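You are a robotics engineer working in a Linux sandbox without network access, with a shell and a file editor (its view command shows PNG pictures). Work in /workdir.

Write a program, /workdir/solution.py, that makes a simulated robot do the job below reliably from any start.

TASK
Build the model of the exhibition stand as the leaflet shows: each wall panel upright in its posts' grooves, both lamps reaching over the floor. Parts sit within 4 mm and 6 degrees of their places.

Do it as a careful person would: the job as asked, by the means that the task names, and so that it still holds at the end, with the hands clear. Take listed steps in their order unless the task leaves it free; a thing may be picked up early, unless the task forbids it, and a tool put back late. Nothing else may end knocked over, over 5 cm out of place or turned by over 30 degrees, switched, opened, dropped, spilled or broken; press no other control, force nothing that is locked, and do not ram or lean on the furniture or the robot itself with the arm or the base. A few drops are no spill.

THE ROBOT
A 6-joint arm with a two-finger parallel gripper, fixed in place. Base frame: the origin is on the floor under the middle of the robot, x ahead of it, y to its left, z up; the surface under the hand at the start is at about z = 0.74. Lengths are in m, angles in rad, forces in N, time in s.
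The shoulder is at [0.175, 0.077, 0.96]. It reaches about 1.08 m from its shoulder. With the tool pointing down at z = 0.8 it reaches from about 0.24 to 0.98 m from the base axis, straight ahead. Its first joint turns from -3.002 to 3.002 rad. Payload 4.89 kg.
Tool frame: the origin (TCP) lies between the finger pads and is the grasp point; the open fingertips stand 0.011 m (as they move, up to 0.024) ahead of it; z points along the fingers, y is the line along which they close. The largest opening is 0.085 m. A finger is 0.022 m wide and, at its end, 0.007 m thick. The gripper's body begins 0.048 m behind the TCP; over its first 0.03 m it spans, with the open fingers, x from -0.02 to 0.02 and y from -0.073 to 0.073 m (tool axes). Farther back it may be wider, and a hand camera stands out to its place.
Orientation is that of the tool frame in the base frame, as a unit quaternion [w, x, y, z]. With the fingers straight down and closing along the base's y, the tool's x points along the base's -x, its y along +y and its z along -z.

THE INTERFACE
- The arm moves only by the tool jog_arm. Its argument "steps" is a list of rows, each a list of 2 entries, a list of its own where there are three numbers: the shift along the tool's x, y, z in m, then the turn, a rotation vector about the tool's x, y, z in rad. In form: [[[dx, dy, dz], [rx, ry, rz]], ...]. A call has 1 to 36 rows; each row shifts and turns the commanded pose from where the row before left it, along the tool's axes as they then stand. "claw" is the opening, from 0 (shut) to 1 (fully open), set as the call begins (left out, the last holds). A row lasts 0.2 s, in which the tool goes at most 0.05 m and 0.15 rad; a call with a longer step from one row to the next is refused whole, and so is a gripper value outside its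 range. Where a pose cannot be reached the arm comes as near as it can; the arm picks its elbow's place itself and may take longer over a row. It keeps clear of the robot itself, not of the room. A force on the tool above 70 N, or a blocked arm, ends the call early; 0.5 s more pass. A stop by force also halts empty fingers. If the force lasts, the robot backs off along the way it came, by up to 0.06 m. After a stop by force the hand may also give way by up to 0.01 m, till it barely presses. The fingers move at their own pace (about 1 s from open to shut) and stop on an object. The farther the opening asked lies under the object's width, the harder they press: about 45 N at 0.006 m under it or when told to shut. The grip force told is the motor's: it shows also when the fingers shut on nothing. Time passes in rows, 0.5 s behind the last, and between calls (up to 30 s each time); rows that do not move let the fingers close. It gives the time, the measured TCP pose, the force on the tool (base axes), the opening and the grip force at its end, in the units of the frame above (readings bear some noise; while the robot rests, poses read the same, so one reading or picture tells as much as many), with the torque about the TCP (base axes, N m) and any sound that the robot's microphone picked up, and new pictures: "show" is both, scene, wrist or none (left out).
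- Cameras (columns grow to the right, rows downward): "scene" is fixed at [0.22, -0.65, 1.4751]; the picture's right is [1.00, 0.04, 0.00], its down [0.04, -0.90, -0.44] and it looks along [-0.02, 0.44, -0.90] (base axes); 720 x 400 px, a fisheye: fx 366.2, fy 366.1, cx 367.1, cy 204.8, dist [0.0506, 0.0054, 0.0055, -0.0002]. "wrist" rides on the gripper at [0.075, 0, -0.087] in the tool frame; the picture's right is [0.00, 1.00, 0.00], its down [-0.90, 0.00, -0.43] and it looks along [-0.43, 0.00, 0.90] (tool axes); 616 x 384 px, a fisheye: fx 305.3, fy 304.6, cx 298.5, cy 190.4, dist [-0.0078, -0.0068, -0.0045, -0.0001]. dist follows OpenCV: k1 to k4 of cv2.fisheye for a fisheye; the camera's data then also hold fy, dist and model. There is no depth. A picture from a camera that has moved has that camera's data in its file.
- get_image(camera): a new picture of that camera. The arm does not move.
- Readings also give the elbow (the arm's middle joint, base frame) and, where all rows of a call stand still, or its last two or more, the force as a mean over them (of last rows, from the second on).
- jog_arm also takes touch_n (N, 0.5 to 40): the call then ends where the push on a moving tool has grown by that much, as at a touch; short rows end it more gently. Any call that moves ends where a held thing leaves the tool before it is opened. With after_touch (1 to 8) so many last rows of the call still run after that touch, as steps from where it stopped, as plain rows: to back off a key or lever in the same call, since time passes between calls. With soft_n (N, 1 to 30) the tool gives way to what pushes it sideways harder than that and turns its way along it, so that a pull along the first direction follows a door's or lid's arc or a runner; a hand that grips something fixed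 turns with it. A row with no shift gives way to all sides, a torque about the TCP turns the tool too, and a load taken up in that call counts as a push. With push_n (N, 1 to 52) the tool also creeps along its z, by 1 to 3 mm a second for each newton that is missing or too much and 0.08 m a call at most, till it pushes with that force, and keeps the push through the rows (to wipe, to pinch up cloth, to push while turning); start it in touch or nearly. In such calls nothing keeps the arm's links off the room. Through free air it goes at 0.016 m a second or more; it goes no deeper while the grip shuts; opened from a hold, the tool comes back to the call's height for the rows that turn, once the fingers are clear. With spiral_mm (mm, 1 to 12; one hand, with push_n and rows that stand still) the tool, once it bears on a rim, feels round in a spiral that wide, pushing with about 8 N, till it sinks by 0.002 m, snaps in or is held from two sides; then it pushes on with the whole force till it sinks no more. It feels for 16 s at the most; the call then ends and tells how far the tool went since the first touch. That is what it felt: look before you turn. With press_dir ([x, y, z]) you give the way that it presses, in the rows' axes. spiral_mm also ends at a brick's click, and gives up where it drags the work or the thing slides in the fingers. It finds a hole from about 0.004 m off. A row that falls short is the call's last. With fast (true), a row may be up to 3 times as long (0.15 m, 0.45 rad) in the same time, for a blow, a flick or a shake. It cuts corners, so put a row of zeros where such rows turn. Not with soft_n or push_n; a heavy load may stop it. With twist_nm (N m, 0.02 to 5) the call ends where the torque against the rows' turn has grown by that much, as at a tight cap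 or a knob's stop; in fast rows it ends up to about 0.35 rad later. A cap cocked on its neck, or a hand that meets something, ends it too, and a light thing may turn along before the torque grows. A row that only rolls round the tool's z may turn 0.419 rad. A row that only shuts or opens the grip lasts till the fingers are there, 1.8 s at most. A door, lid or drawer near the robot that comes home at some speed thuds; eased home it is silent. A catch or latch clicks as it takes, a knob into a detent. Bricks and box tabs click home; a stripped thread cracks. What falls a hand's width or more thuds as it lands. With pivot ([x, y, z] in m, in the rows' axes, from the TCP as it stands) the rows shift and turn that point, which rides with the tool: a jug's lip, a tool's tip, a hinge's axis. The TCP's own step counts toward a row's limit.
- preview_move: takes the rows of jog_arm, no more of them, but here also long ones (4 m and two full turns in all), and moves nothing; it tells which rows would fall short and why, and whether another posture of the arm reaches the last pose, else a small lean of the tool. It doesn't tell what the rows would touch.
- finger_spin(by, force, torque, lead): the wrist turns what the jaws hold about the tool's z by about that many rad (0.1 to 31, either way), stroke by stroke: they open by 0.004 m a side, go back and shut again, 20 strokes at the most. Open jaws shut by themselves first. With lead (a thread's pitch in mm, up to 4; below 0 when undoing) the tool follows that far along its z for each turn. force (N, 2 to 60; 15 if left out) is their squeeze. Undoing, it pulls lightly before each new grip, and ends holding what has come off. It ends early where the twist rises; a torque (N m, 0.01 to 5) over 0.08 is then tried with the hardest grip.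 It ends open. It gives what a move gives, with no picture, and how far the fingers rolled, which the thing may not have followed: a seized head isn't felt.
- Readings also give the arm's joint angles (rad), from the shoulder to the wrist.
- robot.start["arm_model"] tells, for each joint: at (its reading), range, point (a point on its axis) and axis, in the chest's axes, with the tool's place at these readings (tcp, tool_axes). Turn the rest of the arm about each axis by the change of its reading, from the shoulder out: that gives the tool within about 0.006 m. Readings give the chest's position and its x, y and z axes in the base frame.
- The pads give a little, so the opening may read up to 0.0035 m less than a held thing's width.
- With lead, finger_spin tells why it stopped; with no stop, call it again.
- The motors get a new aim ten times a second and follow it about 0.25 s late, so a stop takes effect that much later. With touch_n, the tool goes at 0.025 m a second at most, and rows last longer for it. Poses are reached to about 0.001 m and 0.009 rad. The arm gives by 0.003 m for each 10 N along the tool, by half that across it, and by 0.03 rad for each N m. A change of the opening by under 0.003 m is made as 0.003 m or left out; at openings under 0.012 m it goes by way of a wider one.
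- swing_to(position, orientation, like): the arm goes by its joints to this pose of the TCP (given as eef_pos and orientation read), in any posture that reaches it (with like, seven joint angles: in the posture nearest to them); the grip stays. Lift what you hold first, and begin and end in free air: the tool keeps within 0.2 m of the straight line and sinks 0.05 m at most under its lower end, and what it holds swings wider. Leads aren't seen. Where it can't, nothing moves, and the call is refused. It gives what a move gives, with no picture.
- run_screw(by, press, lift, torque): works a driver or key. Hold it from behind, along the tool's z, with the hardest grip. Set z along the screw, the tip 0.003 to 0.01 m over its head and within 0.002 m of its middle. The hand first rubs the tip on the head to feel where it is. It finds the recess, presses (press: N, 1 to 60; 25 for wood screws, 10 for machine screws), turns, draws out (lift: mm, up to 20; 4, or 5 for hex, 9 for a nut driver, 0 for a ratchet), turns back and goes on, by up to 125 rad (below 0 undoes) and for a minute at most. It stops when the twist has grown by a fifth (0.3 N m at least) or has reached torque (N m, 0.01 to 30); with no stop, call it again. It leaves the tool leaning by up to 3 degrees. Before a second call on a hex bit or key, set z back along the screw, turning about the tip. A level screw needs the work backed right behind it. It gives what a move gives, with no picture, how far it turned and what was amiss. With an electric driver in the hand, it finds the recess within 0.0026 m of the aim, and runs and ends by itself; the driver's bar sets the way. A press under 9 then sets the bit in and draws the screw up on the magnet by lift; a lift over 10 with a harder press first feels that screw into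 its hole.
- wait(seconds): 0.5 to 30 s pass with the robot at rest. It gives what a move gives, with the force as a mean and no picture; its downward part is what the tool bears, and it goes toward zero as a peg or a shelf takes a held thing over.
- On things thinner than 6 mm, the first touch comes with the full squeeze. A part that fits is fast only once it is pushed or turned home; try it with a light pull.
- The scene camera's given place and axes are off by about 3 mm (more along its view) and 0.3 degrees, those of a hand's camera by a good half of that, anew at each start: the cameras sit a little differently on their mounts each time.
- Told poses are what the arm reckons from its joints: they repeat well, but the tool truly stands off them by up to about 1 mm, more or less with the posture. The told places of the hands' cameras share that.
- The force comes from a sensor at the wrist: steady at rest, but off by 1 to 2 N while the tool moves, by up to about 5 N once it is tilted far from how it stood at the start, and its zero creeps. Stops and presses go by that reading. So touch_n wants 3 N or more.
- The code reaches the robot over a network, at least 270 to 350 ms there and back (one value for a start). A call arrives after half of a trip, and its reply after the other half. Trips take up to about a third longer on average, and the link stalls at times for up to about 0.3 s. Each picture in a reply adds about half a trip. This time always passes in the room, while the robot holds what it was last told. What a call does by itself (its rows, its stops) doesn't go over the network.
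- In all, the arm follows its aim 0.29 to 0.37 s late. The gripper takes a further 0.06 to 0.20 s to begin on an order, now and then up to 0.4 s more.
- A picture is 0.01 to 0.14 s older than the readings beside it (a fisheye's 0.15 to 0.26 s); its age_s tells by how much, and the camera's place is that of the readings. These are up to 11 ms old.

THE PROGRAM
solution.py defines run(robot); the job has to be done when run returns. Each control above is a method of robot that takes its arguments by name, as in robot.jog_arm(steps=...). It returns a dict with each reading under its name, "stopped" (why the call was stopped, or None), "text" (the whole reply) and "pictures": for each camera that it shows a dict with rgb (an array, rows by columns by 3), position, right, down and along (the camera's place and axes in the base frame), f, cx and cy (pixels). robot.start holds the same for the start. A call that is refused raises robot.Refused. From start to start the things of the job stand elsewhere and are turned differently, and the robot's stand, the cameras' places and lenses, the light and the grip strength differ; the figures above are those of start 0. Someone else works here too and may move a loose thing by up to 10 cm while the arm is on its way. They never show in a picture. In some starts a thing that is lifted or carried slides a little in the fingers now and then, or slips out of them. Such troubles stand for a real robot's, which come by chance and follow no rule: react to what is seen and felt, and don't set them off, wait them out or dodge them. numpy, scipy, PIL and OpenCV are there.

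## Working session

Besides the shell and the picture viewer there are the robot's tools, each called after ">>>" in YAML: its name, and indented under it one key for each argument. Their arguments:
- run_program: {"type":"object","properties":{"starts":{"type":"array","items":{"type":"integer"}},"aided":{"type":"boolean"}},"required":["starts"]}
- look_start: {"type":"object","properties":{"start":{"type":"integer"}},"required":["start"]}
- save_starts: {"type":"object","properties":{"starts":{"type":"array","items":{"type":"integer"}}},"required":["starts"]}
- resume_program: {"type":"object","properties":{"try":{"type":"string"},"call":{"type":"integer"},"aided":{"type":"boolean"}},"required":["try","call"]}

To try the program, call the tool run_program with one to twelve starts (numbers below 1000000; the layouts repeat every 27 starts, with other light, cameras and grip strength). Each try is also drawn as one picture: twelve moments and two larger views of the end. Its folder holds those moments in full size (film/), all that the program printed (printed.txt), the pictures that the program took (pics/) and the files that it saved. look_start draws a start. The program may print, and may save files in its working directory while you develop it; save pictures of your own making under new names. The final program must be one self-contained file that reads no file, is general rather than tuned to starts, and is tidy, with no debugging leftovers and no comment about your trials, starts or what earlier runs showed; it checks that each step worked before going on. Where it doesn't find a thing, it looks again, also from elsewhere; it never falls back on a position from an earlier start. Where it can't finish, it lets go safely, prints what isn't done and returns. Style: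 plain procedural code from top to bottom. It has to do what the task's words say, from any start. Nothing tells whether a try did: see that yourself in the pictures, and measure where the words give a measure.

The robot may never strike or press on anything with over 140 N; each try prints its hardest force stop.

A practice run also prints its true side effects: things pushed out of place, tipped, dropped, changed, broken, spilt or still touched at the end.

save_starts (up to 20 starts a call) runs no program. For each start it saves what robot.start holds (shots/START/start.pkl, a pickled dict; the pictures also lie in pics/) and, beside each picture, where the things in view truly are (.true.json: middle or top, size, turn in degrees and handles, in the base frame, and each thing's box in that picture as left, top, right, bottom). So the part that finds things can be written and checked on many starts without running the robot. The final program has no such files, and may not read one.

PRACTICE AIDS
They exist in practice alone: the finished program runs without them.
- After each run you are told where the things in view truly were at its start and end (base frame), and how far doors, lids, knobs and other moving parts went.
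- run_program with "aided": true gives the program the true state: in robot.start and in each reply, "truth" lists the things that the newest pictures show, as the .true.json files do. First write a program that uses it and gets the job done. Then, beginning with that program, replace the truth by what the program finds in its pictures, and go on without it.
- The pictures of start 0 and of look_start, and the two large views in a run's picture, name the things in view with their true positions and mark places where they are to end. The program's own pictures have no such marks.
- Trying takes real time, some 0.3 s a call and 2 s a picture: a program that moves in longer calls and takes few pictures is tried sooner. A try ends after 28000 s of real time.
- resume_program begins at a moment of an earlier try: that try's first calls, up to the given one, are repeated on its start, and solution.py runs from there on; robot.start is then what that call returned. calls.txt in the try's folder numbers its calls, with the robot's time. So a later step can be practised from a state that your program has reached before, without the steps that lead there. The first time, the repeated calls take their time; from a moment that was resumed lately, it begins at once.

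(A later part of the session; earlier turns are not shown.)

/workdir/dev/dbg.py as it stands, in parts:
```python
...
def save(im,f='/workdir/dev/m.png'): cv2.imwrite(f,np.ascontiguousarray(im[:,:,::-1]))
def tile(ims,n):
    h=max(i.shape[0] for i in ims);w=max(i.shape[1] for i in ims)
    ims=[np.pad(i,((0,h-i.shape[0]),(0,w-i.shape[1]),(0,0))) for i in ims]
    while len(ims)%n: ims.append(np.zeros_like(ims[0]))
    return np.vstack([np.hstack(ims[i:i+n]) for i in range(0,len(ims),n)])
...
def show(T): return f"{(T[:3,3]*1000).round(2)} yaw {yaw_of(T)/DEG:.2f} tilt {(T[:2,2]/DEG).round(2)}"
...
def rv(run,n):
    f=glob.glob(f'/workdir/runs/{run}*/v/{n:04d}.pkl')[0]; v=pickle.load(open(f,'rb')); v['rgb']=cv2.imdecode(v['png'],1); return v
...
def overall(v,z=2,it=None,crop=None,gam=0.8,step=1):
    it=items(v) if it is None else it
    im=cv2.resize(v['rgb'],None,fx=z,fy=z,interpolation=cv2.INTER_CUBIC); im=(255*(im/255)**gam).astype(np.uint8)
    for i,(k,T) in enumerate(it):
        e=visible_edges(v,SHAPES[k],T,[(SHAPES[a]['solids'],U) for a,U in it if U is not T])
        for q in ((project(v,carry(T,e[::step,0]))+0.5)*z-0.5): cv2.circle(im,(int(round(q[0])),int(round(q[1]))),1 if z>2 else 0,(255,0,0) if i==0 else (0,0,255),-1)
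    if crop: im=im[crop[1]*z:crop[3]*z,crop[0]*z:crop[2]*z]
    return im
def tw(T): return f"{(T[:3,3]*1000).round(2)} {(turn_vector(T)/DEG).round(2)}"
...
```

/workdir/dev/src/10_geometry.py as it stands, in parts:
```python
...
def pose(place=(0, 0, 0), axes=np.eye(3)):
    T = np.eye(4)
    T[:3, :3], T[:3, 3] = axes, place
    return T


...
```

View /workdir/runs/025_start283/film.png

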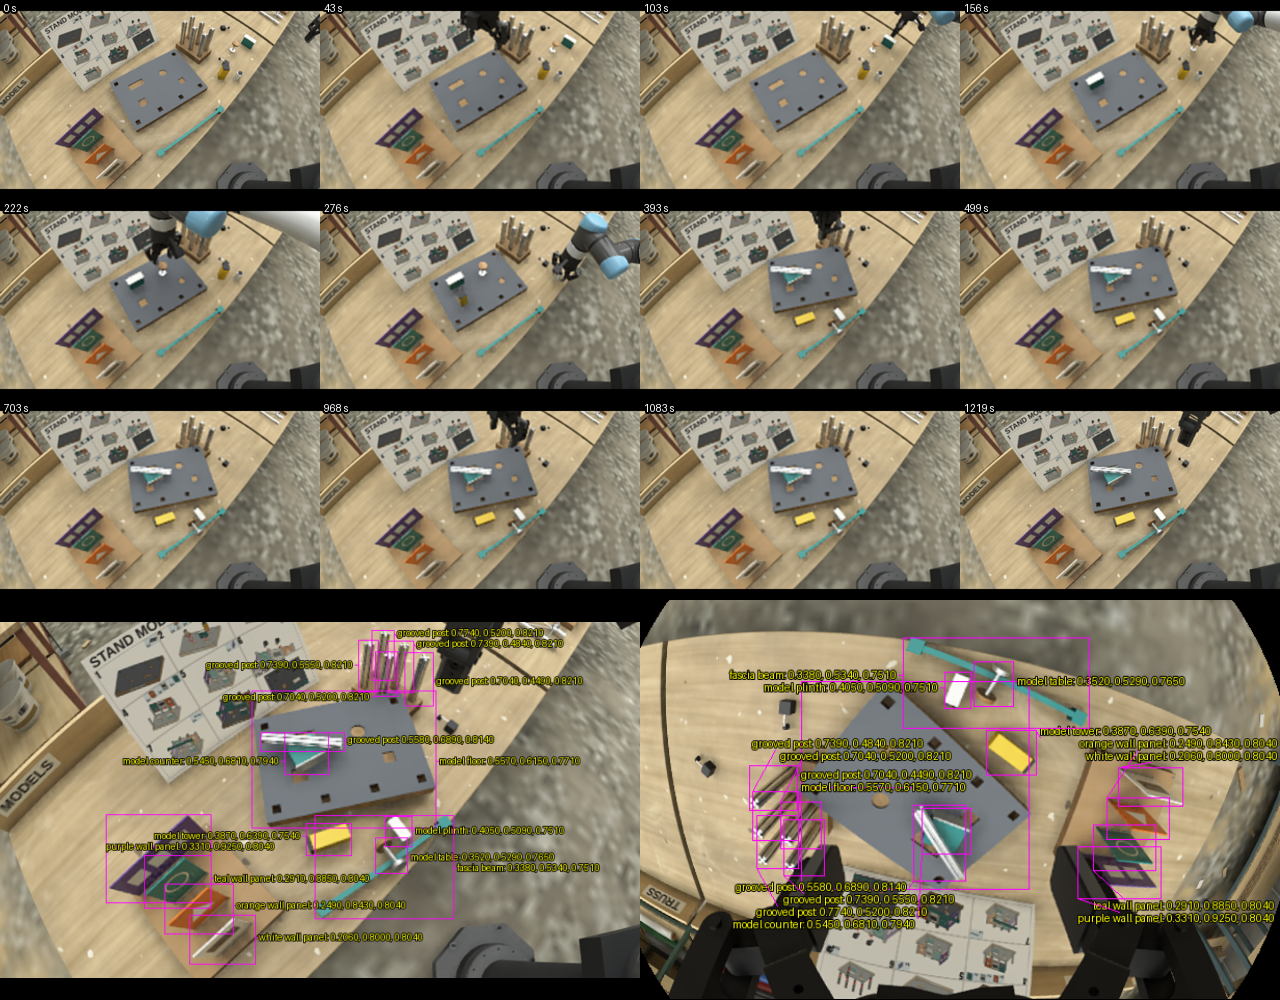

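```bash
cd /workdir/runs/025_start283; awk '$1>=105 && $1<=133' jogs.txt | cut -c1-135; cd /workdir/dev; cat > t50.py <<'EOF'
from dbg import *
ims=[]
for n in (101,108,120,132):
    v=rv('025_start283',n)
    T=v['tool']@v['hold']
    tr=min([t for t in v['truth'] if 'post' in t['name']],key=lambda t:np.linalg.norm(np.array(t['centre'])-T[:3,3]-Z*.077))
    print(n,tw(v['hold']),tr['centre'],tr['tilt'],tr['yaw'], show(T@pose(Z*.077)))
    ims.append(overall(v,z=3,crop=(220,0,380,330),step=2))
save(tile(ims,4))
EOF
OMP_NUM_THREADS=1 python3 t50.py
```

```text
105 5 {} [0.6566, 0.4723, 0.8772] [0.9, 0.9, -1.4] [-0.15, 0.08, 0.02] 0.0161 
106 28 {} [0.5088, 0.8365, 0.9256] [0.3, 1.8, -0.6] [-0.27, 0.16, -0.13] 0.0161 
107 11 {'touch_n': 5} [0.5091, 0.8369, 0.8847] [0.5, 1.6, -0.8] [-0.24, 0.14, -0.1] 0.0161 
108 4 {'show': 'wrist'} [0.5091, 0.8369, 0.8849] [0.2, 1.5, -0.8] [-0.23, 0.11, -0.11] 0.0161 
109 3 {} [0.5188, 0.8217, 0.8744] [0.0, 1.5, -0.9] [-0.23, 0.1, -0.13] 0.0161 
110 1 {} [0.5189, 0.8218, 0.8686] [0.6, 1.2, -0.9] [-0.19, 0.15, -0.05] 0.0161 
111 7 {'touch_n': 4} [0.5183, 0.8221, 0.8642] [0.0, 1.6, 0.5] [-0.17, 0.17, -0.06] 0.0161 stopped in row 7: the force on the tool chang
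112 2 {} [0.5187, 0.8218, 0.8751] [0.4, 0.8, -1.0] [-0.18, 0.11, -0.04] 0.0161 
113 6 {'touch_n': 5} [0.5283, 0.8063, 0.8864] [0.3, 1.3, -0.8] [-0.21, 0.14, -0.1] 0.0161 
114 4 {'show': 'wrist'} [0.5281, 0.8063, 0.8864] [0.4, 1.2, -1.3] [-0.17, 0.09, -0.08] 0.0161 
115 3 {} [0.5186, 0.8224, 0.874] [0.8, 1.2, -0.3] [-0.23, 0.22, -0.04] 0.0161 
116 1 {} [0.5184, 0.8225, 0.8676] [-0.1, 1.5, -0.6] [-0.24, 0.13, -0.12] 0.0161 
117 8 {'touch_n': 4} [0.5181, 0.8222, 0.864] [0.4, 1.9, -1.3] [-0.18, 0.16, -0.08] 0.0161 stopped in row 8: the force on the tool chang
118 2 {} [0.5193, 0.8224, 0.8734] [0.3, 1.6, -1.4] [-0.2, 0.06, -0.13] 0.0161 
119 5 {'touch_n': 5} [0.5104, 0.8354, 0.8849] [0.8, 1.2, -0.7] [-0.22, 0.18, -0.05] 0.0161 
120 4 {'show': 'wrist'} [0.5105, 0.8355, 0.8845] [0.5, 1.7, -0.7] [-0.25, 0.16, -0.11] 0.0161 
121 3 {} [0.5189, 0.8226, 0.874] [0.5, 1.3, -0.2] [-0.26, 0.21, -0.06] 0.0161 
122 1 {} [0.519, 0.8225, 0.8677] [0.6, 1.2, -0.7] [-0.21, 0.17, -0.05] 0.0161 
123 1 {} [0.5191, 0.8225, 0.8684] [0.4, 1.8, -0.8] [-0.26, 0.14, -0.13] 0.0161 
124 8 {'touch_n': 4} [0.5186, 0.8227, 0.8605] [0.4, 1.5, -0.5] [-0.28, 0.19, -0.09] 0.0161 
125 5 {'touch_n': 7} [0.5181, 0.8219, 0.8561] [-0.3, 1.5, -0.8] [-0.07, -0.03, -0.17] 0.0161 stopped in row 5: the force on the tool ch
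126 17 {'touch_n': 8} [0.5182, 0.822, 0.8562] [0.1, 1.7, -0.4] [-0.07, 0.02, -0.08] 0.0161 stopped in row 8: the force on the tool chan
127 20 {'touch_n': 18} [0.5179, 0.8217, 0.8551] [-2.2, 0.8, 1.8] [-0.02, -0.05, -0.07] 0.0161 stopped in row 15: the force on the tool 
128 1 {} [0.5179, 0.8219, 0.8552] [-2.7, -1.0, -3.0] [-0.15, 0.07, -0.1] 0.0161 
129 3 {'touch_n': 10} [0.5196, 0.8218, 0.864] [0.4, -2.4, -10.2] [-0.28, 0.1, -0.12] 0.0161 
130 2 {} [0.5196, 0.8214, 0.8724] [0.1, -2.4, -11.7] [0.08, 0.31, -0.2] 0.0161 
131 6 {'touch_n': 5} [0.5215, 0.8197, 0.8765] [0.5, 2.5, -9.1] [-0.07, 0.32, -0.13] 0.0161 stopped in row 4: the force on the tool chan
132 5 {'show': 'wrist'} [0.5213, 0.8189, 0.8883] [-0.7, -2.1, -12.6] [0.26, 0.35, -0.41] 0.0164 
133 23 {'show': 'wrist'} [0.5002, 0.6388, 1.014] [-0.2, 0.5, 0.4] [-0.1, 0.02, 0.0] 0.0 stopped in row 14: the held thing left the tool
101 [-0.02  0.58 42.47] [   0.09 -179.95    0.07] [0.668, 0.484, 0.821] 0 -45.0 [606.84 422.81 883.31] yaw 45.55 tilt [-35.15 -35.01]
108 [78.23 -0.   59.35] [ 90.6 -90.6 -52.5] [0.523, 0.846, 0.865] 0 -57.0 [519.76 843.6  864.51] yaw -57.92 tilt [ 0.02 -0.05]
120 [75.41  0.58 62.17] [ 92.27 -91.91 -50.58] [0.524, 0.844, 0.864] 2 -57.0 [521.28 842.15 864.65] yaw -57.87 tilt [-0.24 -0.24]
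132 [75.44  0.63 62.38] [ 92.3  -91.96 -50.57] [0.535, 0.827, 0.867] 2 -59.0 [531.75 825.64 868.1 ] yaw -58.91 tilt [ 1.06 -0.71]
```

View /workdir/dev/m.png

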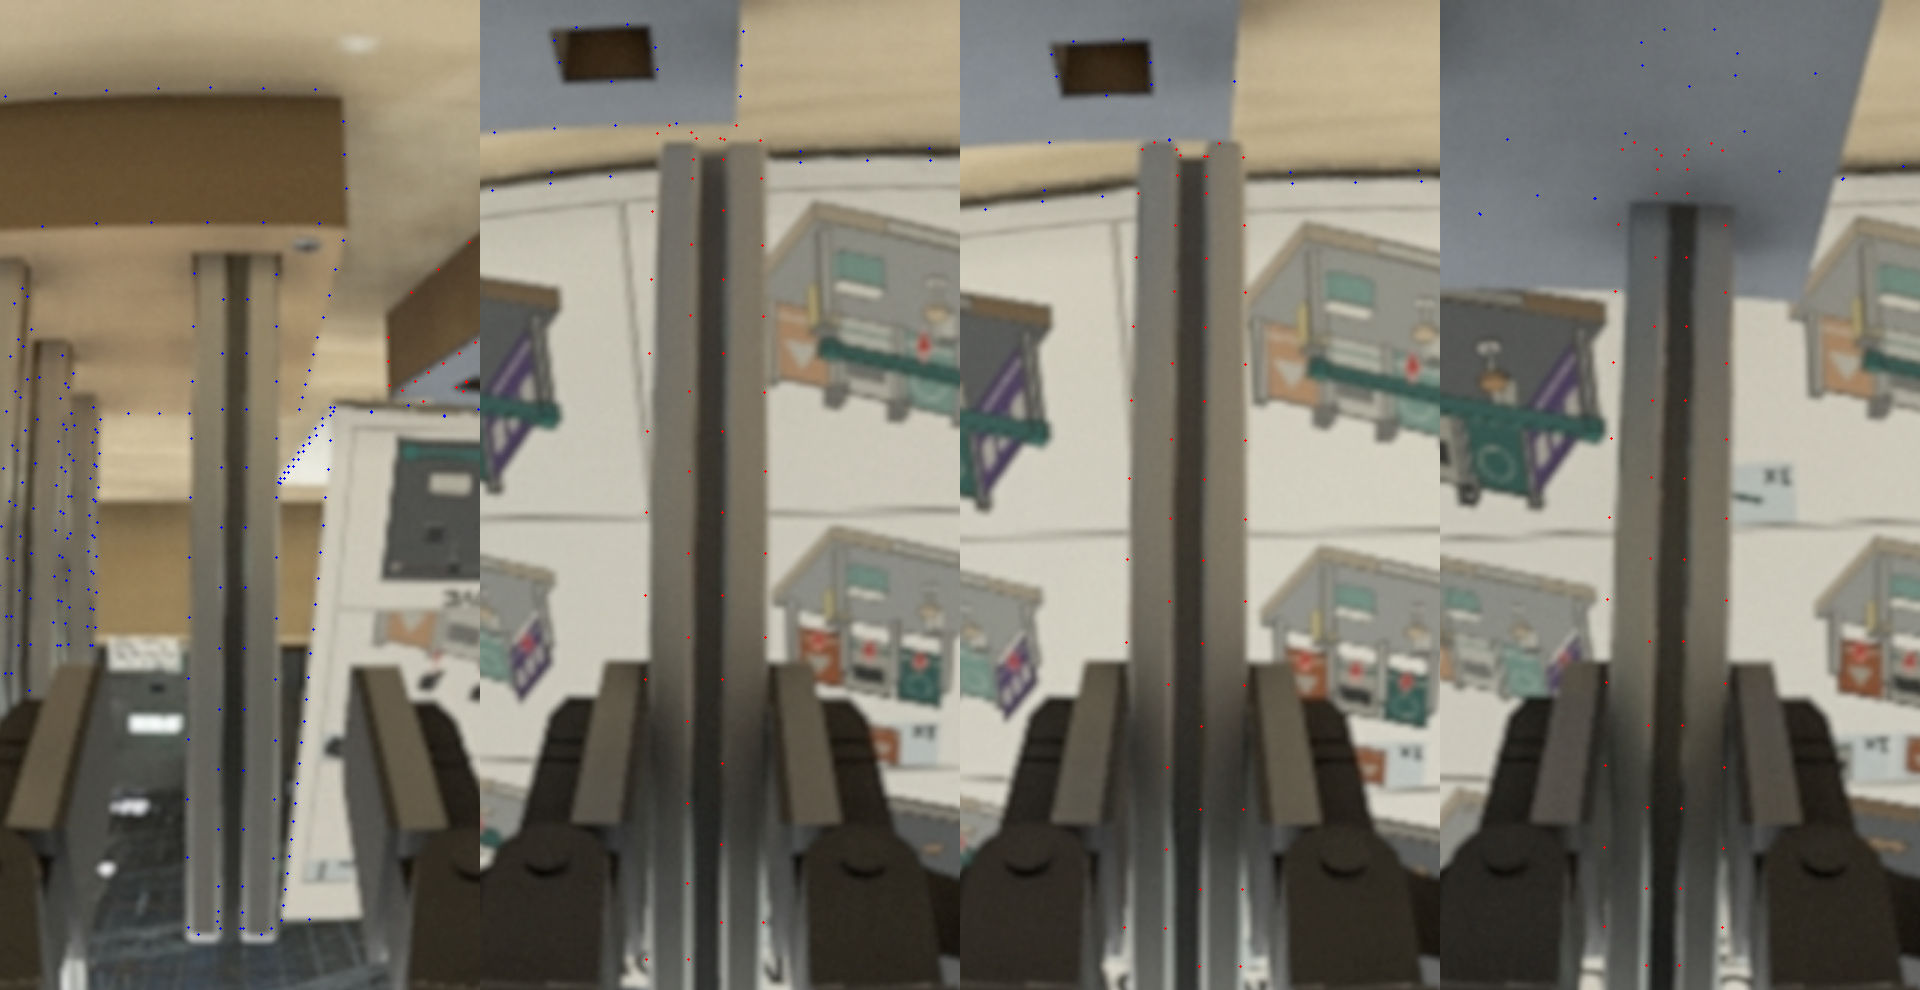

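```bash
cd /workdir/dev; wc -l src/*; cat src/85_handle.py
```

```text
  155 src/10_geometry.py
  151 src/20_parts.py
   37 src/30_camera.py
   97 src/40_fit.py
  156 src/45_search.py
   28 src/47_calibrate.py
  144 src/50_arm.py
  103 src/60_moves.py
   63 src/65_world.py
  107 src/70_routes.py
  220 src/75_survey.py
  110 src/80_grasps.py
  270 src/85_handle.py
  152 src/87_ahead.py
   72 src/90_run.py
 1865 total


# ---------------------------------------------------------------- taking a part

def claw_for(opening):
    return float(np.clip(opening / FULL_OPENING, 0, 1))


def feel(job, goal, force, step, **options):
    """Goes straight to the goal and stops at a touch.  Tells whether it arrived."""
    return jog(job, line(job.aim, goal, step), touch_n=force, **options)


def approach(job, part, grasp):
    """Brings the open fingers before the part and makes sure that it is still there."""
    for least in (SURE, 0.35):
        view = snap(job, way_to(job, backed_off(part.pose @ grasp.taking), grasp.opening), claw=claw_for(grasp.opening))
        agreement, T = confirm(job, part, [view])
        if agreement > least:
            part.pose = T
            return
        was, middle = part.pose, middle_of(SHAPES[part.kind])
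        find_again(job, part)
        if np.abs(carry(was, middle) - carry(part.pose, middle)).max() > 3 * MM:
            break
        part.pose = was
    raise Trouble(f"the {part.kind} was not where it had been")


def take(job, plan):
    """Grasps the plan's part and lifts it out."""
    part, grasp = plan.part, plan.grasp
    approach(job, part, grasp)
    target = part.pose @ grasp.taking
    job.bad_grasps.append(target)
    glide(job, line(job.aim, backed_off(target, BACK_OFF - 0.005)))
    part.doubtful = True
    if not feel(job, target, 5, 4 * MM):
        glide(job, line(job.aim, backed_off(target), 0.01))
        raise Trouble(f"the fingers met something on their way to the {part.kind}")
    settle_aim(job)
    jog(job, [job.aim], claw=0)
    if abs(job.width - grasp.width) > min(2.5 * MM, grasp.width / 2):
        jog(job, [job.aim], claw=claw_for(grasp.opening))
        glide(job, line(job.aim, backed_off(target), 0.01))
        raise Trouble(f"the fingers did not get the {part.kind}")
    offset = inverse(target) @ job.tool
    job.held, job.grasp, part.doubtful = part, grasp, False
    job.hold = inverse(grasp.tool @ pose(offset[:3, 3] * (1, 0, 1)) @ turn(turn_vector(offset) * Y))
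    glide(job, line(job.aim, moved(job.aim, way_out(job, part)), 0.008))


# ---------------------------------------------------------------- measuring a held part and its seat

def likely_slides(view, form, T, pinch, others):
    """Poses that a held shape may have come to by sliding, mostly downwards, and turning between the pads.
    Each has its merit: how many of the shape's edges it lays on edges of the picture."""
    points, leverage, _, _ = edge_offsets(view, visible_edges(view, form, T, others), T, 1)
    telling = 1 - (unit(leverage) @ pinch[:3, 1]) ** 2
    chosen = np.argsort(-telling * np.random.default_rng(0).uniform(0.5, 1, len(points)))[:60]
    across = unit(project(view, points[chosen] + 1e-5 * unit(leverage[chosen])) - project(view, points[chosen]))
    down, angles = unit(-pinch[2, :3] * (1, 0, 1)), np.arange(-12, 12.1, 0.4)
    turned = np.array([carry(turn(Y * angle * DEG) @ inverse(pinch), points[chosen]) for angle in angles])
    found = []
    for band in np.arange(-32, 39.9, 0.8).reshape(-1, 3):
        drop, side = np.transpose(list(itertools.product(band, np.arange(-4.8, 4.9, 0.8))))
        shifts = (np.outer(drop, down) + np.outer(side, np.cross(Y, down))) * MM
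        pixels = project(view, carry(pinch, turned[:, None] + shifts[:, None]))
        slope = sum(sample(image, pixels) * across[:, k, None] for k, image in enumerate(slopes(view)))
        merit = np.minimum(np.linalg.norm(slope, axis=-1) / 10, 1) @ unit(telling[chosen] + 0.1) ** 2
        merit -= 0.015 * abs(angles[:, None]) + 0.04 * abs(side) + np.interp(abs(drop), (0, 4, 40), (0, 0.085, 0.14))
        j, k = np.unravel_index(merit.argmax(), merit.shape)
        found.append((merit[j, k], twisted(pinch, np.r_[shifts[k], Y * angles[j] * DEG]) @ T))
    return sorted(found, key=lambda pair: -pair[0])[:6]


def measure_hold(job, view):
    """Measures how the held part sits between the fingers; gives the share of its edges that agree."""
    form, pinch = SHAPES[job.held.kind], job.tool @ pose(Z * (fingertip_ahead(job.width) - 0.008))
    others = scenery(job, job.held)
    T = fit([view], form, job.tool @ job.hold, (0.3, 0.6, 0.3, 0.2, 0.1, 0.2), others, pinch)[0]
    fits = [(merit, *fit([view], form, slid, (1, 0.3, 1, 0.1, 0.7, 0.1), others, pinch, (2.5, 1.5, 1.5)))
            for merit, slid in likely_slides(view, form, T, pinch, others)]
    _, T, agreement, _ = max(fits, key=lambda found: found[0] + found[2] / 2)
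    job.hold = inverse(job.tool) @ T
    return agreement


def measure_floor(job, view, place):
    """Sets the floor's pose right for the neighbourhood of a seat; False if the picture does not bear it out."""
    set_floor(job, job.floor.pose)
    floor, agreement, _ = fit([view], SHAPES["floor"], job.floor.pose, (2, 2, 1, 0.1, 0.1, 0.5),
                              scenery(job, job.floor), pose((job.floor.pose @ place)[:3, 3]), (8, 4, 2.5, 1.5))
    if agreement > 0.5:
        job.floor.pose = floor
        settle_parts(job)
    return agreement > 0.5


def measure_seat(job, view, kind, place):
    """Where a seat lies in this picture, going by the tops of the posts that are to bear the part."""
    goal, top = job.floor.pose @ place, SHAPES["post"]["high"] * Z
    shifts = []
    for post in job.things:
        if post.kind == "post" and post.seat is not None and place[2, 3] > (FLOOR_TOP - 1) * MM:
            along, across, _ = np.abs((inverse(place) @ post.seat)[:3, 3])
            if along < SHAPES[kind]["high"][0] + 8 * MM and across < 8 * MM:
                T = fit([view], SHAPES["post"], post.pose, (0.6, 0.6, 0.3, 0.2, 0.2, 1), scenery(job, post),
                        post.pose @ pose(top), (2.5, 1.5))[0]
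                shifts.append(carry(T, top) - carry(post.pose, top))
    return moved(goal, np.mean(shifts or [Z], axis=0) * (1, 1, 0))


# ---------------------------------------------------------------- putting a part in

def steer(job, wanted):
    """Brings the held part's underside to the wanted pose.  The arm moves by whole millimetres and
    half degrees, so a slight lean has to make up the fractions."""
    leans = list(itertools.product((0, -1, 1), (0, -1, 1), [0])) if PARTS[job.held.kind].end == 0 else [(0, 0, 0)]
    glide(job, line(job.aim, wanted @ inverse(job.hold), 0.008))
    expected = job.tool
    for _ in range(3):
        part = job.tool @ job.hold
        twist = turn_vector(wanted @ inverse(part)) / (0.5 * DEG)
        options = []
        for lean in leans:
            step = turned_about(job.tool[:3, 3], (twist.round() + lean) * 0.5 * DEG)
            miss = (wanted - step @ part)[:3, 3] / MM
            options.append((np.linalg.norm((miss - miss.round())[:2]) + 0.06 * np.abs(lean).sum(),
                            moved(step, miss.round() * MM)))
        left, step = min(options, key=lambda pair: pair[0])
        if np.linalg.norm((wanted - part)[:2, 3]) / MM < max(left + 0.15, 0.3) and abs(twist[2]) < 0.7:
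            break
        aim = step @ between(expected, job.tool, 0.5) @ inverse(expected) @ job.aim
        expected = step @ job.tool
        jog(job, [aim])


def height_over(job, goal):
    """How far the held part's underside lies over the goal, at its lowest and at its highest."""
    corners = SHAPES[job.held.kind]["corners"]
    wanted = carry(goal, corners)[:, 2]
    heights = (carry(job.tool @ job.hold, corners)[:, 2] - wanted)[wanted < wanted.min() + 2 * MM]
    return heights.min(), heights.max()


def poke(job, goal, depth):
    """Lowers the held part straight down; True if it comes to sit at the goal.  A panel that catches on
    a post turns between the fingers before that can be felt, so its entry is checked in a picture."""
    def lower_to(height, force, step):
        return feel(job, moved(job.aim, Z * (height - height_over(job, goal)[1])), force, step)

    if depth > 0.015 and not lower_to(depth - 4 * MM, 4, MM):
        return False
    if job.held.kind in PANELS:
        measure_hold(job, snap(job))
        if height_over(job, goal)[1] > depth - 2 * MM:
            return False
    if depth > 0.015:
        lower_to(4 * MM, 7, 3 * MM)
    lower_to(-3 * MM, 5 if depth < 0.008 else 8, MM)
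    if job.held.kind == "post" and 2.5 * MM < height_over(job, goal)[1] < depth - 4 * MM:
        lower_to(-6 * MM, 18, MM)
    return np.mean(height_over(job, goal)) < 2.5 * MM


def try_to_seat(job, goal, depth, attempt):
    """One try at the goal, aimed a little differently each time.  After a miss the part is lifted clear again,
    unless it has wedged in its seat: then it slides home once it is let go."""
    dither = np.r_[job.chance.normal(0, min(0.12 * attempt, 0.7) * MM, 2), 0]
    glide(job, line(job.aim, moved(goal, Z * (depth + HOVER)) @ inverse(job.hold), 0.008))
    steer(job, moved(goal, Z * (depth + 3 * MM) + dither))
    if poke(job, goal, depth):
        return True
    if height_over(job, goal)[1] < depth - 4 * MM:
        glide(job, [moved(job.aim, Z * 3 * MM)])
        if not feel(job, moved(job.aim, Z * (depth - height_over(job, goal)[0])), 10, 4 * MM):
            feel(job, moved(job.aim, -Z * (height_over(job, goal)[1] + 3 * MM)), 25, MM)
            return True
    rise = depth + HOVER + 0.02 * PARTS[job.held.kind].end - height_over(job, goal)[0]
    glide(job, line(job.aim, moved(job.aim, Z * rise), 0.008))
    return False


def sighting_pose(job, goal, depth):
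    """A tool pose just over the goal, and if there is room, so far aside that the part leaves it in view."""
    over = moved(goal, Z * depth) @ inverse(job.hold)
    boxes, obstacles = laden_boxes(job.width, job.held.kind, job.hold), obstacles_but(job, job.held)
    aside = job.chance.choice((-1, 1)) * job.chance.uniform(0.015, 0.02) * (depth > 0.008)
    for side, height in ((aside, 0.02), (-aside, 0.02), (aside, HOVER), (-aside, HOVER), (0, 0.02), (0, HOVER)):
        T = moved(over, Z * height + side * over[:3, 1])
        if room(job, [T, moved(over, Z * height)], boxes, obstacles).min() > 4 * MM:
            break
    return T


def hover(job, goal, depth):
    """Brings the held part close over the goal, measures its hold there and gives the picture.
    A part that has slid hangs lower, so the last of the way is felt."""
    sight = sighting_pose(job, goal, depth)
    if apart(job.aim, sight)[0] > 0.05:
        above = lifts(job, sight, laden_boxes(job.width, job.held.kind, job.hold), obstacles_but(job, job.held))
        glide(job, way_to(job, above[min(1, len(above) - 1)]))
    view = snap(job, [] if feel(job, sight, 5, 4 * MM) else [moved(job.aim, Z * 0.012)])
    measure_hold(job, view)
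    return view


def put_in(job, place):
    """Carries the held part to its seat and works it in."""
    kind, depth = job.held.kind, PARTS[job.held.kind].depth
    for attempt in range(14):
        view = hover(job, job.floor.pose @ place, depth)
        if not measure_floor(job, view, place):
            find_again(job, job.floor)
        elif try_to_seat(job, measure_seat(job, view, kind, place), depth, attempt):
            return
    raise Trouble(f"the {kind} does not go in")


def let_go(job):
    """Opens the fingers a little and draws them off the part; gives a picture of it."""
    job.held.doubtful, job.held = True, None
    jog(job, [job.aim], claw=claw_for(job.grasp.opening))
    return snap(job, line(job.aim, backed_off(job.aim), 0.01))


def set_down(job, goal):
    """Stands the held part on the bench, or back in its rack, and lets go."""
    part, depth = job.held, depth_in_rack(job, goal)
    for attempt in range(20 if depth else 2):
        hover(job, goal, depth)
        if try_to_seat(job, goal, depth, attempt):
            break
    else:
        feel(job, moved(job.aim, -Z * 0.05), 4, 2 * MM)
    part.pose, part.seat = goal, None
    agreement, T = confirm(job, part, [let_go(job)])
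    if agreement > SURE:
        part.pose, part.doubtful = T, False


def build_in(job, plan, place):
    """Takes a part, puts it on its seat and checks it.  It stays doubtful unless the picture shows it there."""
    part = plan.part
    take(job, plan)
    put_in(job, place @ plan.spin)
    job.bad_grasps.pop()
    part.seat = place @ plan.spin
    settle_parts(job)
    view = let_go(job)
    measure_floor(job, view, part.seat)
    agreement, T = confirm(job, part, [view])
    part.doubtful = agreement < SURE or not np.less(apart(T, part.pose), (3 * MM, 4 * DEG)).all()


def free_hand(job):
    """After a failed step: a part that is still held goes back to where it came from.
    One that has slipped out is looked for first under the hand: where it came from, on a seat or on the bench."""
    part, here = job.held, job.tool @ job.hold
    if has_hold(job):
        set_down(job, part.pose)
        return
    if np.linalg.norm((here - part.pose)[:2, 3]) > 5 * MM:
        part.pose = flat_pose(*here[:2, 3], job.level, yaw_of(here))
    for kind, place in open_tasks(job):
        if kind == part.kind and np.linalg.norm((job.floor.pose @ place - here)[:2, 3]) < 5 * MM:
            part.seat = place
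    settle_parts(job)
    let_go(job)
```

```bash
cd /workdir/dev; cat src/90_run.py src/87_ahead.py src/60_moves.py
```

```text
# ---------------------------------------------------------------- the job

def neighbours(job, part):
    """The posts and loose parts that stand close to a part, the nearest first."""
    near = [(gaps_round(part.kind, [part.pose], outline_boxes(thing.kind, thing.pose))[0], thing)
            for thing in job.things if thing is not part and thing.seat is None and thing.kind in LOOSE + ["post"]]
    return [thing for gap, thing in sorted(near, key=lambda pair: pair[0]) if gap < 0.05]


def do_next(job):
    """Does the one thing that is due: clears up after a failed step, makes room, or builds in the next part."""
    tasks, doubtful = open_tasks(job), [thing for thing in job.things if thing.doubtful]
    if job.held:
        return free_hand(job)
    if doubtful:
        return find_again(job, doubtful[0])
    kind, place = tasks[0]
    if not spare(job, kind):
        note_missing(job, look_over_bench(job, job.chance.uniform(-0.6, 0.6)))
    if not spare(job, kind):
        raise Trouble(f"the {kind} is not to be seen")
    shift = floor_shift(job, tasks)
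    if make_room(job, tasks, shift, in_floors_way(job, shift)):
        return None
    if np.any(shift):
        return draw_floor(job, shift)
    plan = choose_plan(job, spare(job, kind), job.floor.pose @ place, PARTS[kind].depth)
    if plan:
        return build_in(job, plan, place)
    if not any(make_room(job, tasks, shift, [thing]) for thing in neighbours(job, spare(job, kind)[0])):
        raise Trouble(f"there is no way to bring the {kind} to its place")
    return None


def build(job):
    """Goes on till all is built and checked, or till several tries in a row have led no further."""
    tries, fewest = 0, np.inf
    while open_tasks(job) or any(thing.doubtful for thing in job.things):
        tries, fewest = (0, len(open_tasks(job))) if len(open_tasks(job)) < fewest else (tries + 1, fewest)
        if tries > 16:
            return
        try:
            do_next(job)
        except (Trouble, job.robot.Refused) as trouble:
            print(f"Trouble: {trouble}.")


def withdraw(job):
    """Puts down what is still held and takes the hand up, clear of everything."""
    if job.held:
        try:
            free_hand(job)
        except Trouble:
            if job.held:
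                feel(job, moved(job.aim, Z * (job.level - job.aim[2, 3])), 4, 4 * MM)
                let_go(job)
    radius, bearing = bearing_of(job, (job.floor.pose if job.floor else job.aim)[:3, 3])
    glide(job, way_to(job, upright_tool(polar(job, max(radius - 0.17, 0.4), bearing, 1.15), bearing)))


def run(robot):
    job = begin(robot)
    for stage in (survey, build, withdraw):
        try:
            if stage is not build or job.bench:
                stage(job)
        except (Trouble, robot.Refused) as trouble:
            print(f"Trouble: {trouble}.")
    undone = [kind for kind, _ in open_tasks(job)] + [t.kind for t in job.things if t.doubtful and t.seat is not None]
    print("Not done: " + ", ".join(undone) + "." if undone else "The stand is built.")


# ---------------------------------------------------------------- thinking ahead

HARD = 5
FLOOR_HOOKS = seat(1.7, -40.2, 22, -6.3)


def easiest(job, parts, goal, depth):
    return next(ranked_plans(job, parts, goal, depth), SimpleNamespace(part=parts[0], cost=np.inf))


def imagined(job, shift):
    """A copy of what is known, with the floor shifted."""
    later = copy.copy(job)
    later.things = [copy.copy(thing) for thing in job.things]
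    later.floor = later.things[job.things.index(job.floor)]
    set_floor(later, moved(job.floor.pose, shift))
    return later


def rehearse(later, tasks):
    """Builds on in an imagined world.  Gives each goal with its easiest plan, before the part is put there."""
    for kind, place in tasks:
        if spare(later, kind):
            goal = later.floor.pose @ place
            plan = easiest(later, spare(later, kind), goal, PARTS[kind].depth)
            yield goal, plan
            plan.part.seat, plan.part.pose = place, goal


def gaps_round(kind, poses, obstacles):
    """For each pose, the room between such a thing and the obstacles."""
    return np.min([gaps(np.array(poses) @ T, np.tile(half, (len(poses), 1)), obstacles)
                   for T, half in outline_boxes(kind, np.eye(4))], axis=0)


def in_floors_way(job, shift):
    """The things that the floor would come too near to, if it were shifted."""
    things = []
    for thing in job.things:
        before, after = gaps_round("floor", [job.floor.pose, moved(job.floor.pose, shift)],
                                   outline_boxes(thing.kind, thing.pose))
        if thing is not job.floor and after < min(before - MM, (12 if thing.kind in LOOSE else 4) * MM):
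            things.append(thing)
    return things


def floor_shift(job, tasks):
    """A short shift of the bare floor towards the robot, if its far seats are hard to reach; else zero."""
    def costs(shift):
        later = imagined(job, shift)
        later.things = [thing for thing in later.things if thing.kind not in LOOSE]
        return np.minimum([plan.cost for _, plan in rehearse(later, tasks)] + [0], 4 * HARD)

    def effort(shift):
        things = in_floors_way(job, shift)
        if any(thing.kind not in LOOSE for thing in things) or not on_bench(job, "floor", [moved(job.floor.pose, shift)]):
            return np.inf
        return costs(shift).sum() + len(things)

    none = np.zeros(3)
    if job.floor_drawn or any(thing.seat is not None for thing in job.things) or costs(none).max() < HARD:
        return none
    bearing = bearing_of(job, job.floor.pose[:3, 3])[1]
    shifts = [-length * turn(Z * (bearing + side))[:3, 0] for length in (0.03, 0.044) for side in (0, -0.35, 0.35)]
    return min([none] + shifts, key=effort)


def free_spots(job, later, part, twin):
    """Poses on the bench that are free for a part both now and later, the roomiest first."""
    places = job.chance.permutation([spot for spot in job.bench.spots if bearing_of(job, spot)[0] < 0.85])
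    poses = np.array([flat_pose(*place[:2], job.level, job.chance.uniform(-np.pi, np.pi))
                      for place in places for _ in range(12 if part.kind == "beam" else 1)])
    poses = poses[on_bench(job, part.kind, poses)]
    free = gaps_round(part.kind, poses, obstacles_but(job, part)[1:] + obstacles_but(later, twin)[1:])
    merit = free - 0.1 * np.maximum([bearing_of(job, T[:3, 3])[0] - 0.72 for T in poses], 0)
    return [poses[k] for k in np.argsort(-merit, kind="stable") if free[k] > 10 * MM]


def plan_aside(job, part, later, twin, goal, bound):
    """A plan and a spot to set a part down on, from where it will cost less than the bound to bring to its goal."""
    obstacles, shift = obstacles_but(job, part), way_out(job, part)
    if all(hand_strain(job, grasp, part.pose @ grasp.taking, shift, obstacles) == np.inf
           for grasp in grasps_of(part.kind)):
        return None
    rated = []
    for twin.pose in free_spots(job, later, part, twin)[:40]:
        cost = easiest(later, [twin], goal, PARTS[part.kind].depth).cost
        if cost < bound:
            rated.append((cost + easiest(job, [part], twin.pose, 0).cost, twin.pose))
    twin.pose = part.pose
    for cost, spot in sorted(rated, key=lambda pair: pair[0])[:5]:
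        plan = choose_plan(job, [part], spot, 0) if cost < np.inf else None
        if plan:
            return plan, spot @ plan.spin
    return None


def stands_free(job, part):
    return part.kind not in PANELS and not depth_in_rack(job, part.pose)


def make_room(job, tasks, shift, in_the_way):
    """Sets aside the first part that is in the way, or that would be hard to get at when its turn comes.
    Tells whether there was one."""
    later = imagined(job, shift)
    for goal, plan in rehearse(later, tasks):
        part = job.things[later.things.index(plan.part)]
        if part in in_the_way or (stands_free(job, part) and plan.cost > HARD):
            found = plan_aside(job, part, later, plan.part, goal, np.inf if part in in_the_way else plan.cost - 2)
            if found:
                take(job, found[0])
                set_down(job, found[1])
                job.bad_grasps.pop()
                return True
    return False


def hook_grips(job, shift):
    """Tool poses in the floor's frame with the open fingertips on the bottoms of two pockets."""
    for tilt, heading in itertools.product(np.radians((0, 20, 30)), (np.pi / 2, -np.pi / 2)):
        corner = turn(Z * heading)[:3, 0] * (14 * np.sin(tilt) - 11) * MM
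        grip = FLOOR_HOOKS @ upright_tool(corner, heading, tilt) @ pose((-0.011, 0, -fingertip_ahead(FULL_OPENING)))
        poses = [moved(job.floor.pose @ grip, shift * share + Z * height) for share in (0, 1) for height in (0, 0.04)]
        yield strain(job, poses, hand_boxes(FULL_OPENING), obstacles_but(job, job.floor)) + 4 * tilt, grip


def draw_floor(job, shift):
    """Sets the fingers into the pockets of the table and the counter, grips what is between and draws the floor."""
    grip = min(hook_grips(job, shift), key=lambda pair: pair[0])[1]
    for attempt in range(8):
        view = snap(job, way_to(job, moved(job.floor.pose @ grip, Z * 0.035), FULL_OPENING), claw=1)
        if not measure_floor(job, view, FLOOR_HOOKS):
            job.floor.doubtful = True
            return
        target = moved(job.floor.pose @ grip, np.r_[job.chance.normal(0, min(0.4 * attempt, 1.2) * MM, 2), 0])
        glide(job, line(job.aim, moved(target, Z * 0.012), 0.008))
        feel(job, moved(target, -Z * 3 * MM), 5, MM)
        if job.tool[2, 3] < target[2, 3] + 3 * MM:
            job.floor_drawn = job.floor.doubtful = True
            jog(job, [moved(job.aim, Z * (job.tool[2, 3] + 0.5 * MM - job.aim[2, 3]))])
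            jog(job, [job.aim], claw=0.8)
            start = job.tool[:3, 3]
            feel(job, moved(job.aim, shift), 35, 4 * MM)
            set_floor(job, moved(job.floor.pose, job.tool[:3, 3] - start))
            jog(job, [job.aim], claw=1)
        glide(job, line(job.aim, moved(job.aim, Z * 0.035), 0.008))
        if job.floor_drawn:
            return
    job.floor_drawn = True
    raise Trouble("the fingers do not get into the floor's pockets")


# ---------------------------------------------------------------- moving

class Trouble(Exception):
    """A step that did not work out."""


def take_reply(job, reply):
    job.reply = reply
    w, x, y, z = reply["orientation"]
    job.tool = pose(reply["eef_pos"], Rotation.from_quat([x, y, z, w]).as_matrix())
    job.width = reply["grip_width"]


def has_hold(job):
    return job.width > job.grasp.width / 2


def jog(job, poses, **options):
    """Runs through the poses, one row each, and keeps track of where the arm is aimed."""
    for first in range(0, len(poses), 36):
        stations = [job.aim] + list(poses[first:first + 36])
        steps = [inverse(A) @ B for A, B in zip(stations, stations[1:])]
        rows = [[step[:3, 3].round(7).tolist(), turn_vector(step).round(7).tolist()] for step in steps]
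        now = {key: value for key, value in options.items() if key != "show" or first + 36 >= len(poses)}
        take_reply(job, job.robot.jog_arm(steps=rows, **now))
        job.aim = stations[-1]
        distance, angle = apart(job.tool, job.aim)
        arrived = not job.reply["stopped"] and distance < 8 * MM and angle < 0.06
        if not arrived:
            fine = [between(A, B, share) for A, B in zip(stations, stations[1:]) for share in np.linspace(0, 1, 26)]
            job.aim = min(fine, key=lambda T: np.dot(apart(T, job.tool), (1, 0.05)))
        if job.held and not has_hold(job):
            raise Trouble(f"the {job.held.kind} slipped out of the fingers")
        if not arrived:
            return False
    return True


def settle_aim(job):
    """In free air the arm stands within a millimetre and half a degree of its aim."""
    shift = job.tool[:3, 3] - job.aim[:3, 3]
    twist = turn_vector(job.tool @ inverse(job.aim))
    job.aim = pose(job.aim[:3, 3] + shift - np.clip(shift, -0.9 * MM, 0.9 * MM),
                   turn(twist - np.clip(twist, -0.007, 0.007))[:3, :3] @ job.aim[:3, :3])


def line(A, B, step=0.04):
    distance, angle = apart(A, B)
    count = int(max(distance / step, angle / (3.3 * step))) + 1
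    return [between(A, B, (k + 1) / count) for k in range(count)]


def arc(arm, A, B, step=0.04):
    """Poses from A to B, evenly in the joints."""
    ends = joints_for(arm, [A, B])[0]
    count = 1
    while True:
        poses = arm_frames(arm, np.linspace(*ends, count + 1))[3]
        sizes = np.array([apart(P, Q) for P, Q in zip(poses, poses[1:])]) / (step, 3.3 * step)
        if sizes.max() <= 1.1:
            return list(poses[1:-1]) + [B]
        count = int(count * sizes.max()) + 1


def glide(job, poses, **options):
    """A move through free air, which has to arrive."""
    arrived = jog(job, poses, **options)
    settle_aim(job)
    if not arrived:
        raise Trouble("the arm did not arrive: " + (job.reply["stopped"] or "it fell short"))


def snap(job, poses=(), **options):
    """Takes a picture with the wrist camera, after a move if one is given."""
    last = poses[-1] if len(poses) else job.aim
    glide(job, list(poses) + [last] * 4, show="wrist", **options)
    picture = job.reply["pictures"]["wrist"]
    return {"rgb": picture["rgb"], "tool": job.tool, "eye": job.tool @ job.mount, "opening": job.width,
            "focal": np.array([picture["f"], picture["fy"]]), "centre": np.array([picture["cx"], picture["cy"]]),
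            "lens": np.r_[picture["dist"][::-1], 1.0], "gain": job.gain}


def polar(job, radius, bearing, z):
    return np.r_[job.arm["foot"][:2] + radius * np.array([np.cos(bearing), np.sin(bearing)]), z]


def bearing_of(job, point):
    """The distance and the direction of a point from the arm's first axis."""
    x, y = point[:2] - job.arm["foot"][:2]
    return np.hypot(x, y), np.arctan2(y, x)


def begin(robot):
    job = SimpleNamespace(robot=robot, arm=arm_sizes(robot.start), gain=np.ones(3), level=0.74, things=[],
                          held=None, floor=None, bench=None, floor_drawn=False, bad_grasps=[],
                          chance=np.random.default_rng(0))
    take_reply(job, robot.start)
    job.tool[:3, :3] = Rotation.from_matrix(np.transpose(robot.start["arm_model"]["tool_axes"])).as_matrix()
    job.aim = job.tool
    job.mount = inverse(job.tool) @ camera_pose(robot.start["pictures"]["wrist"])
    return job
```

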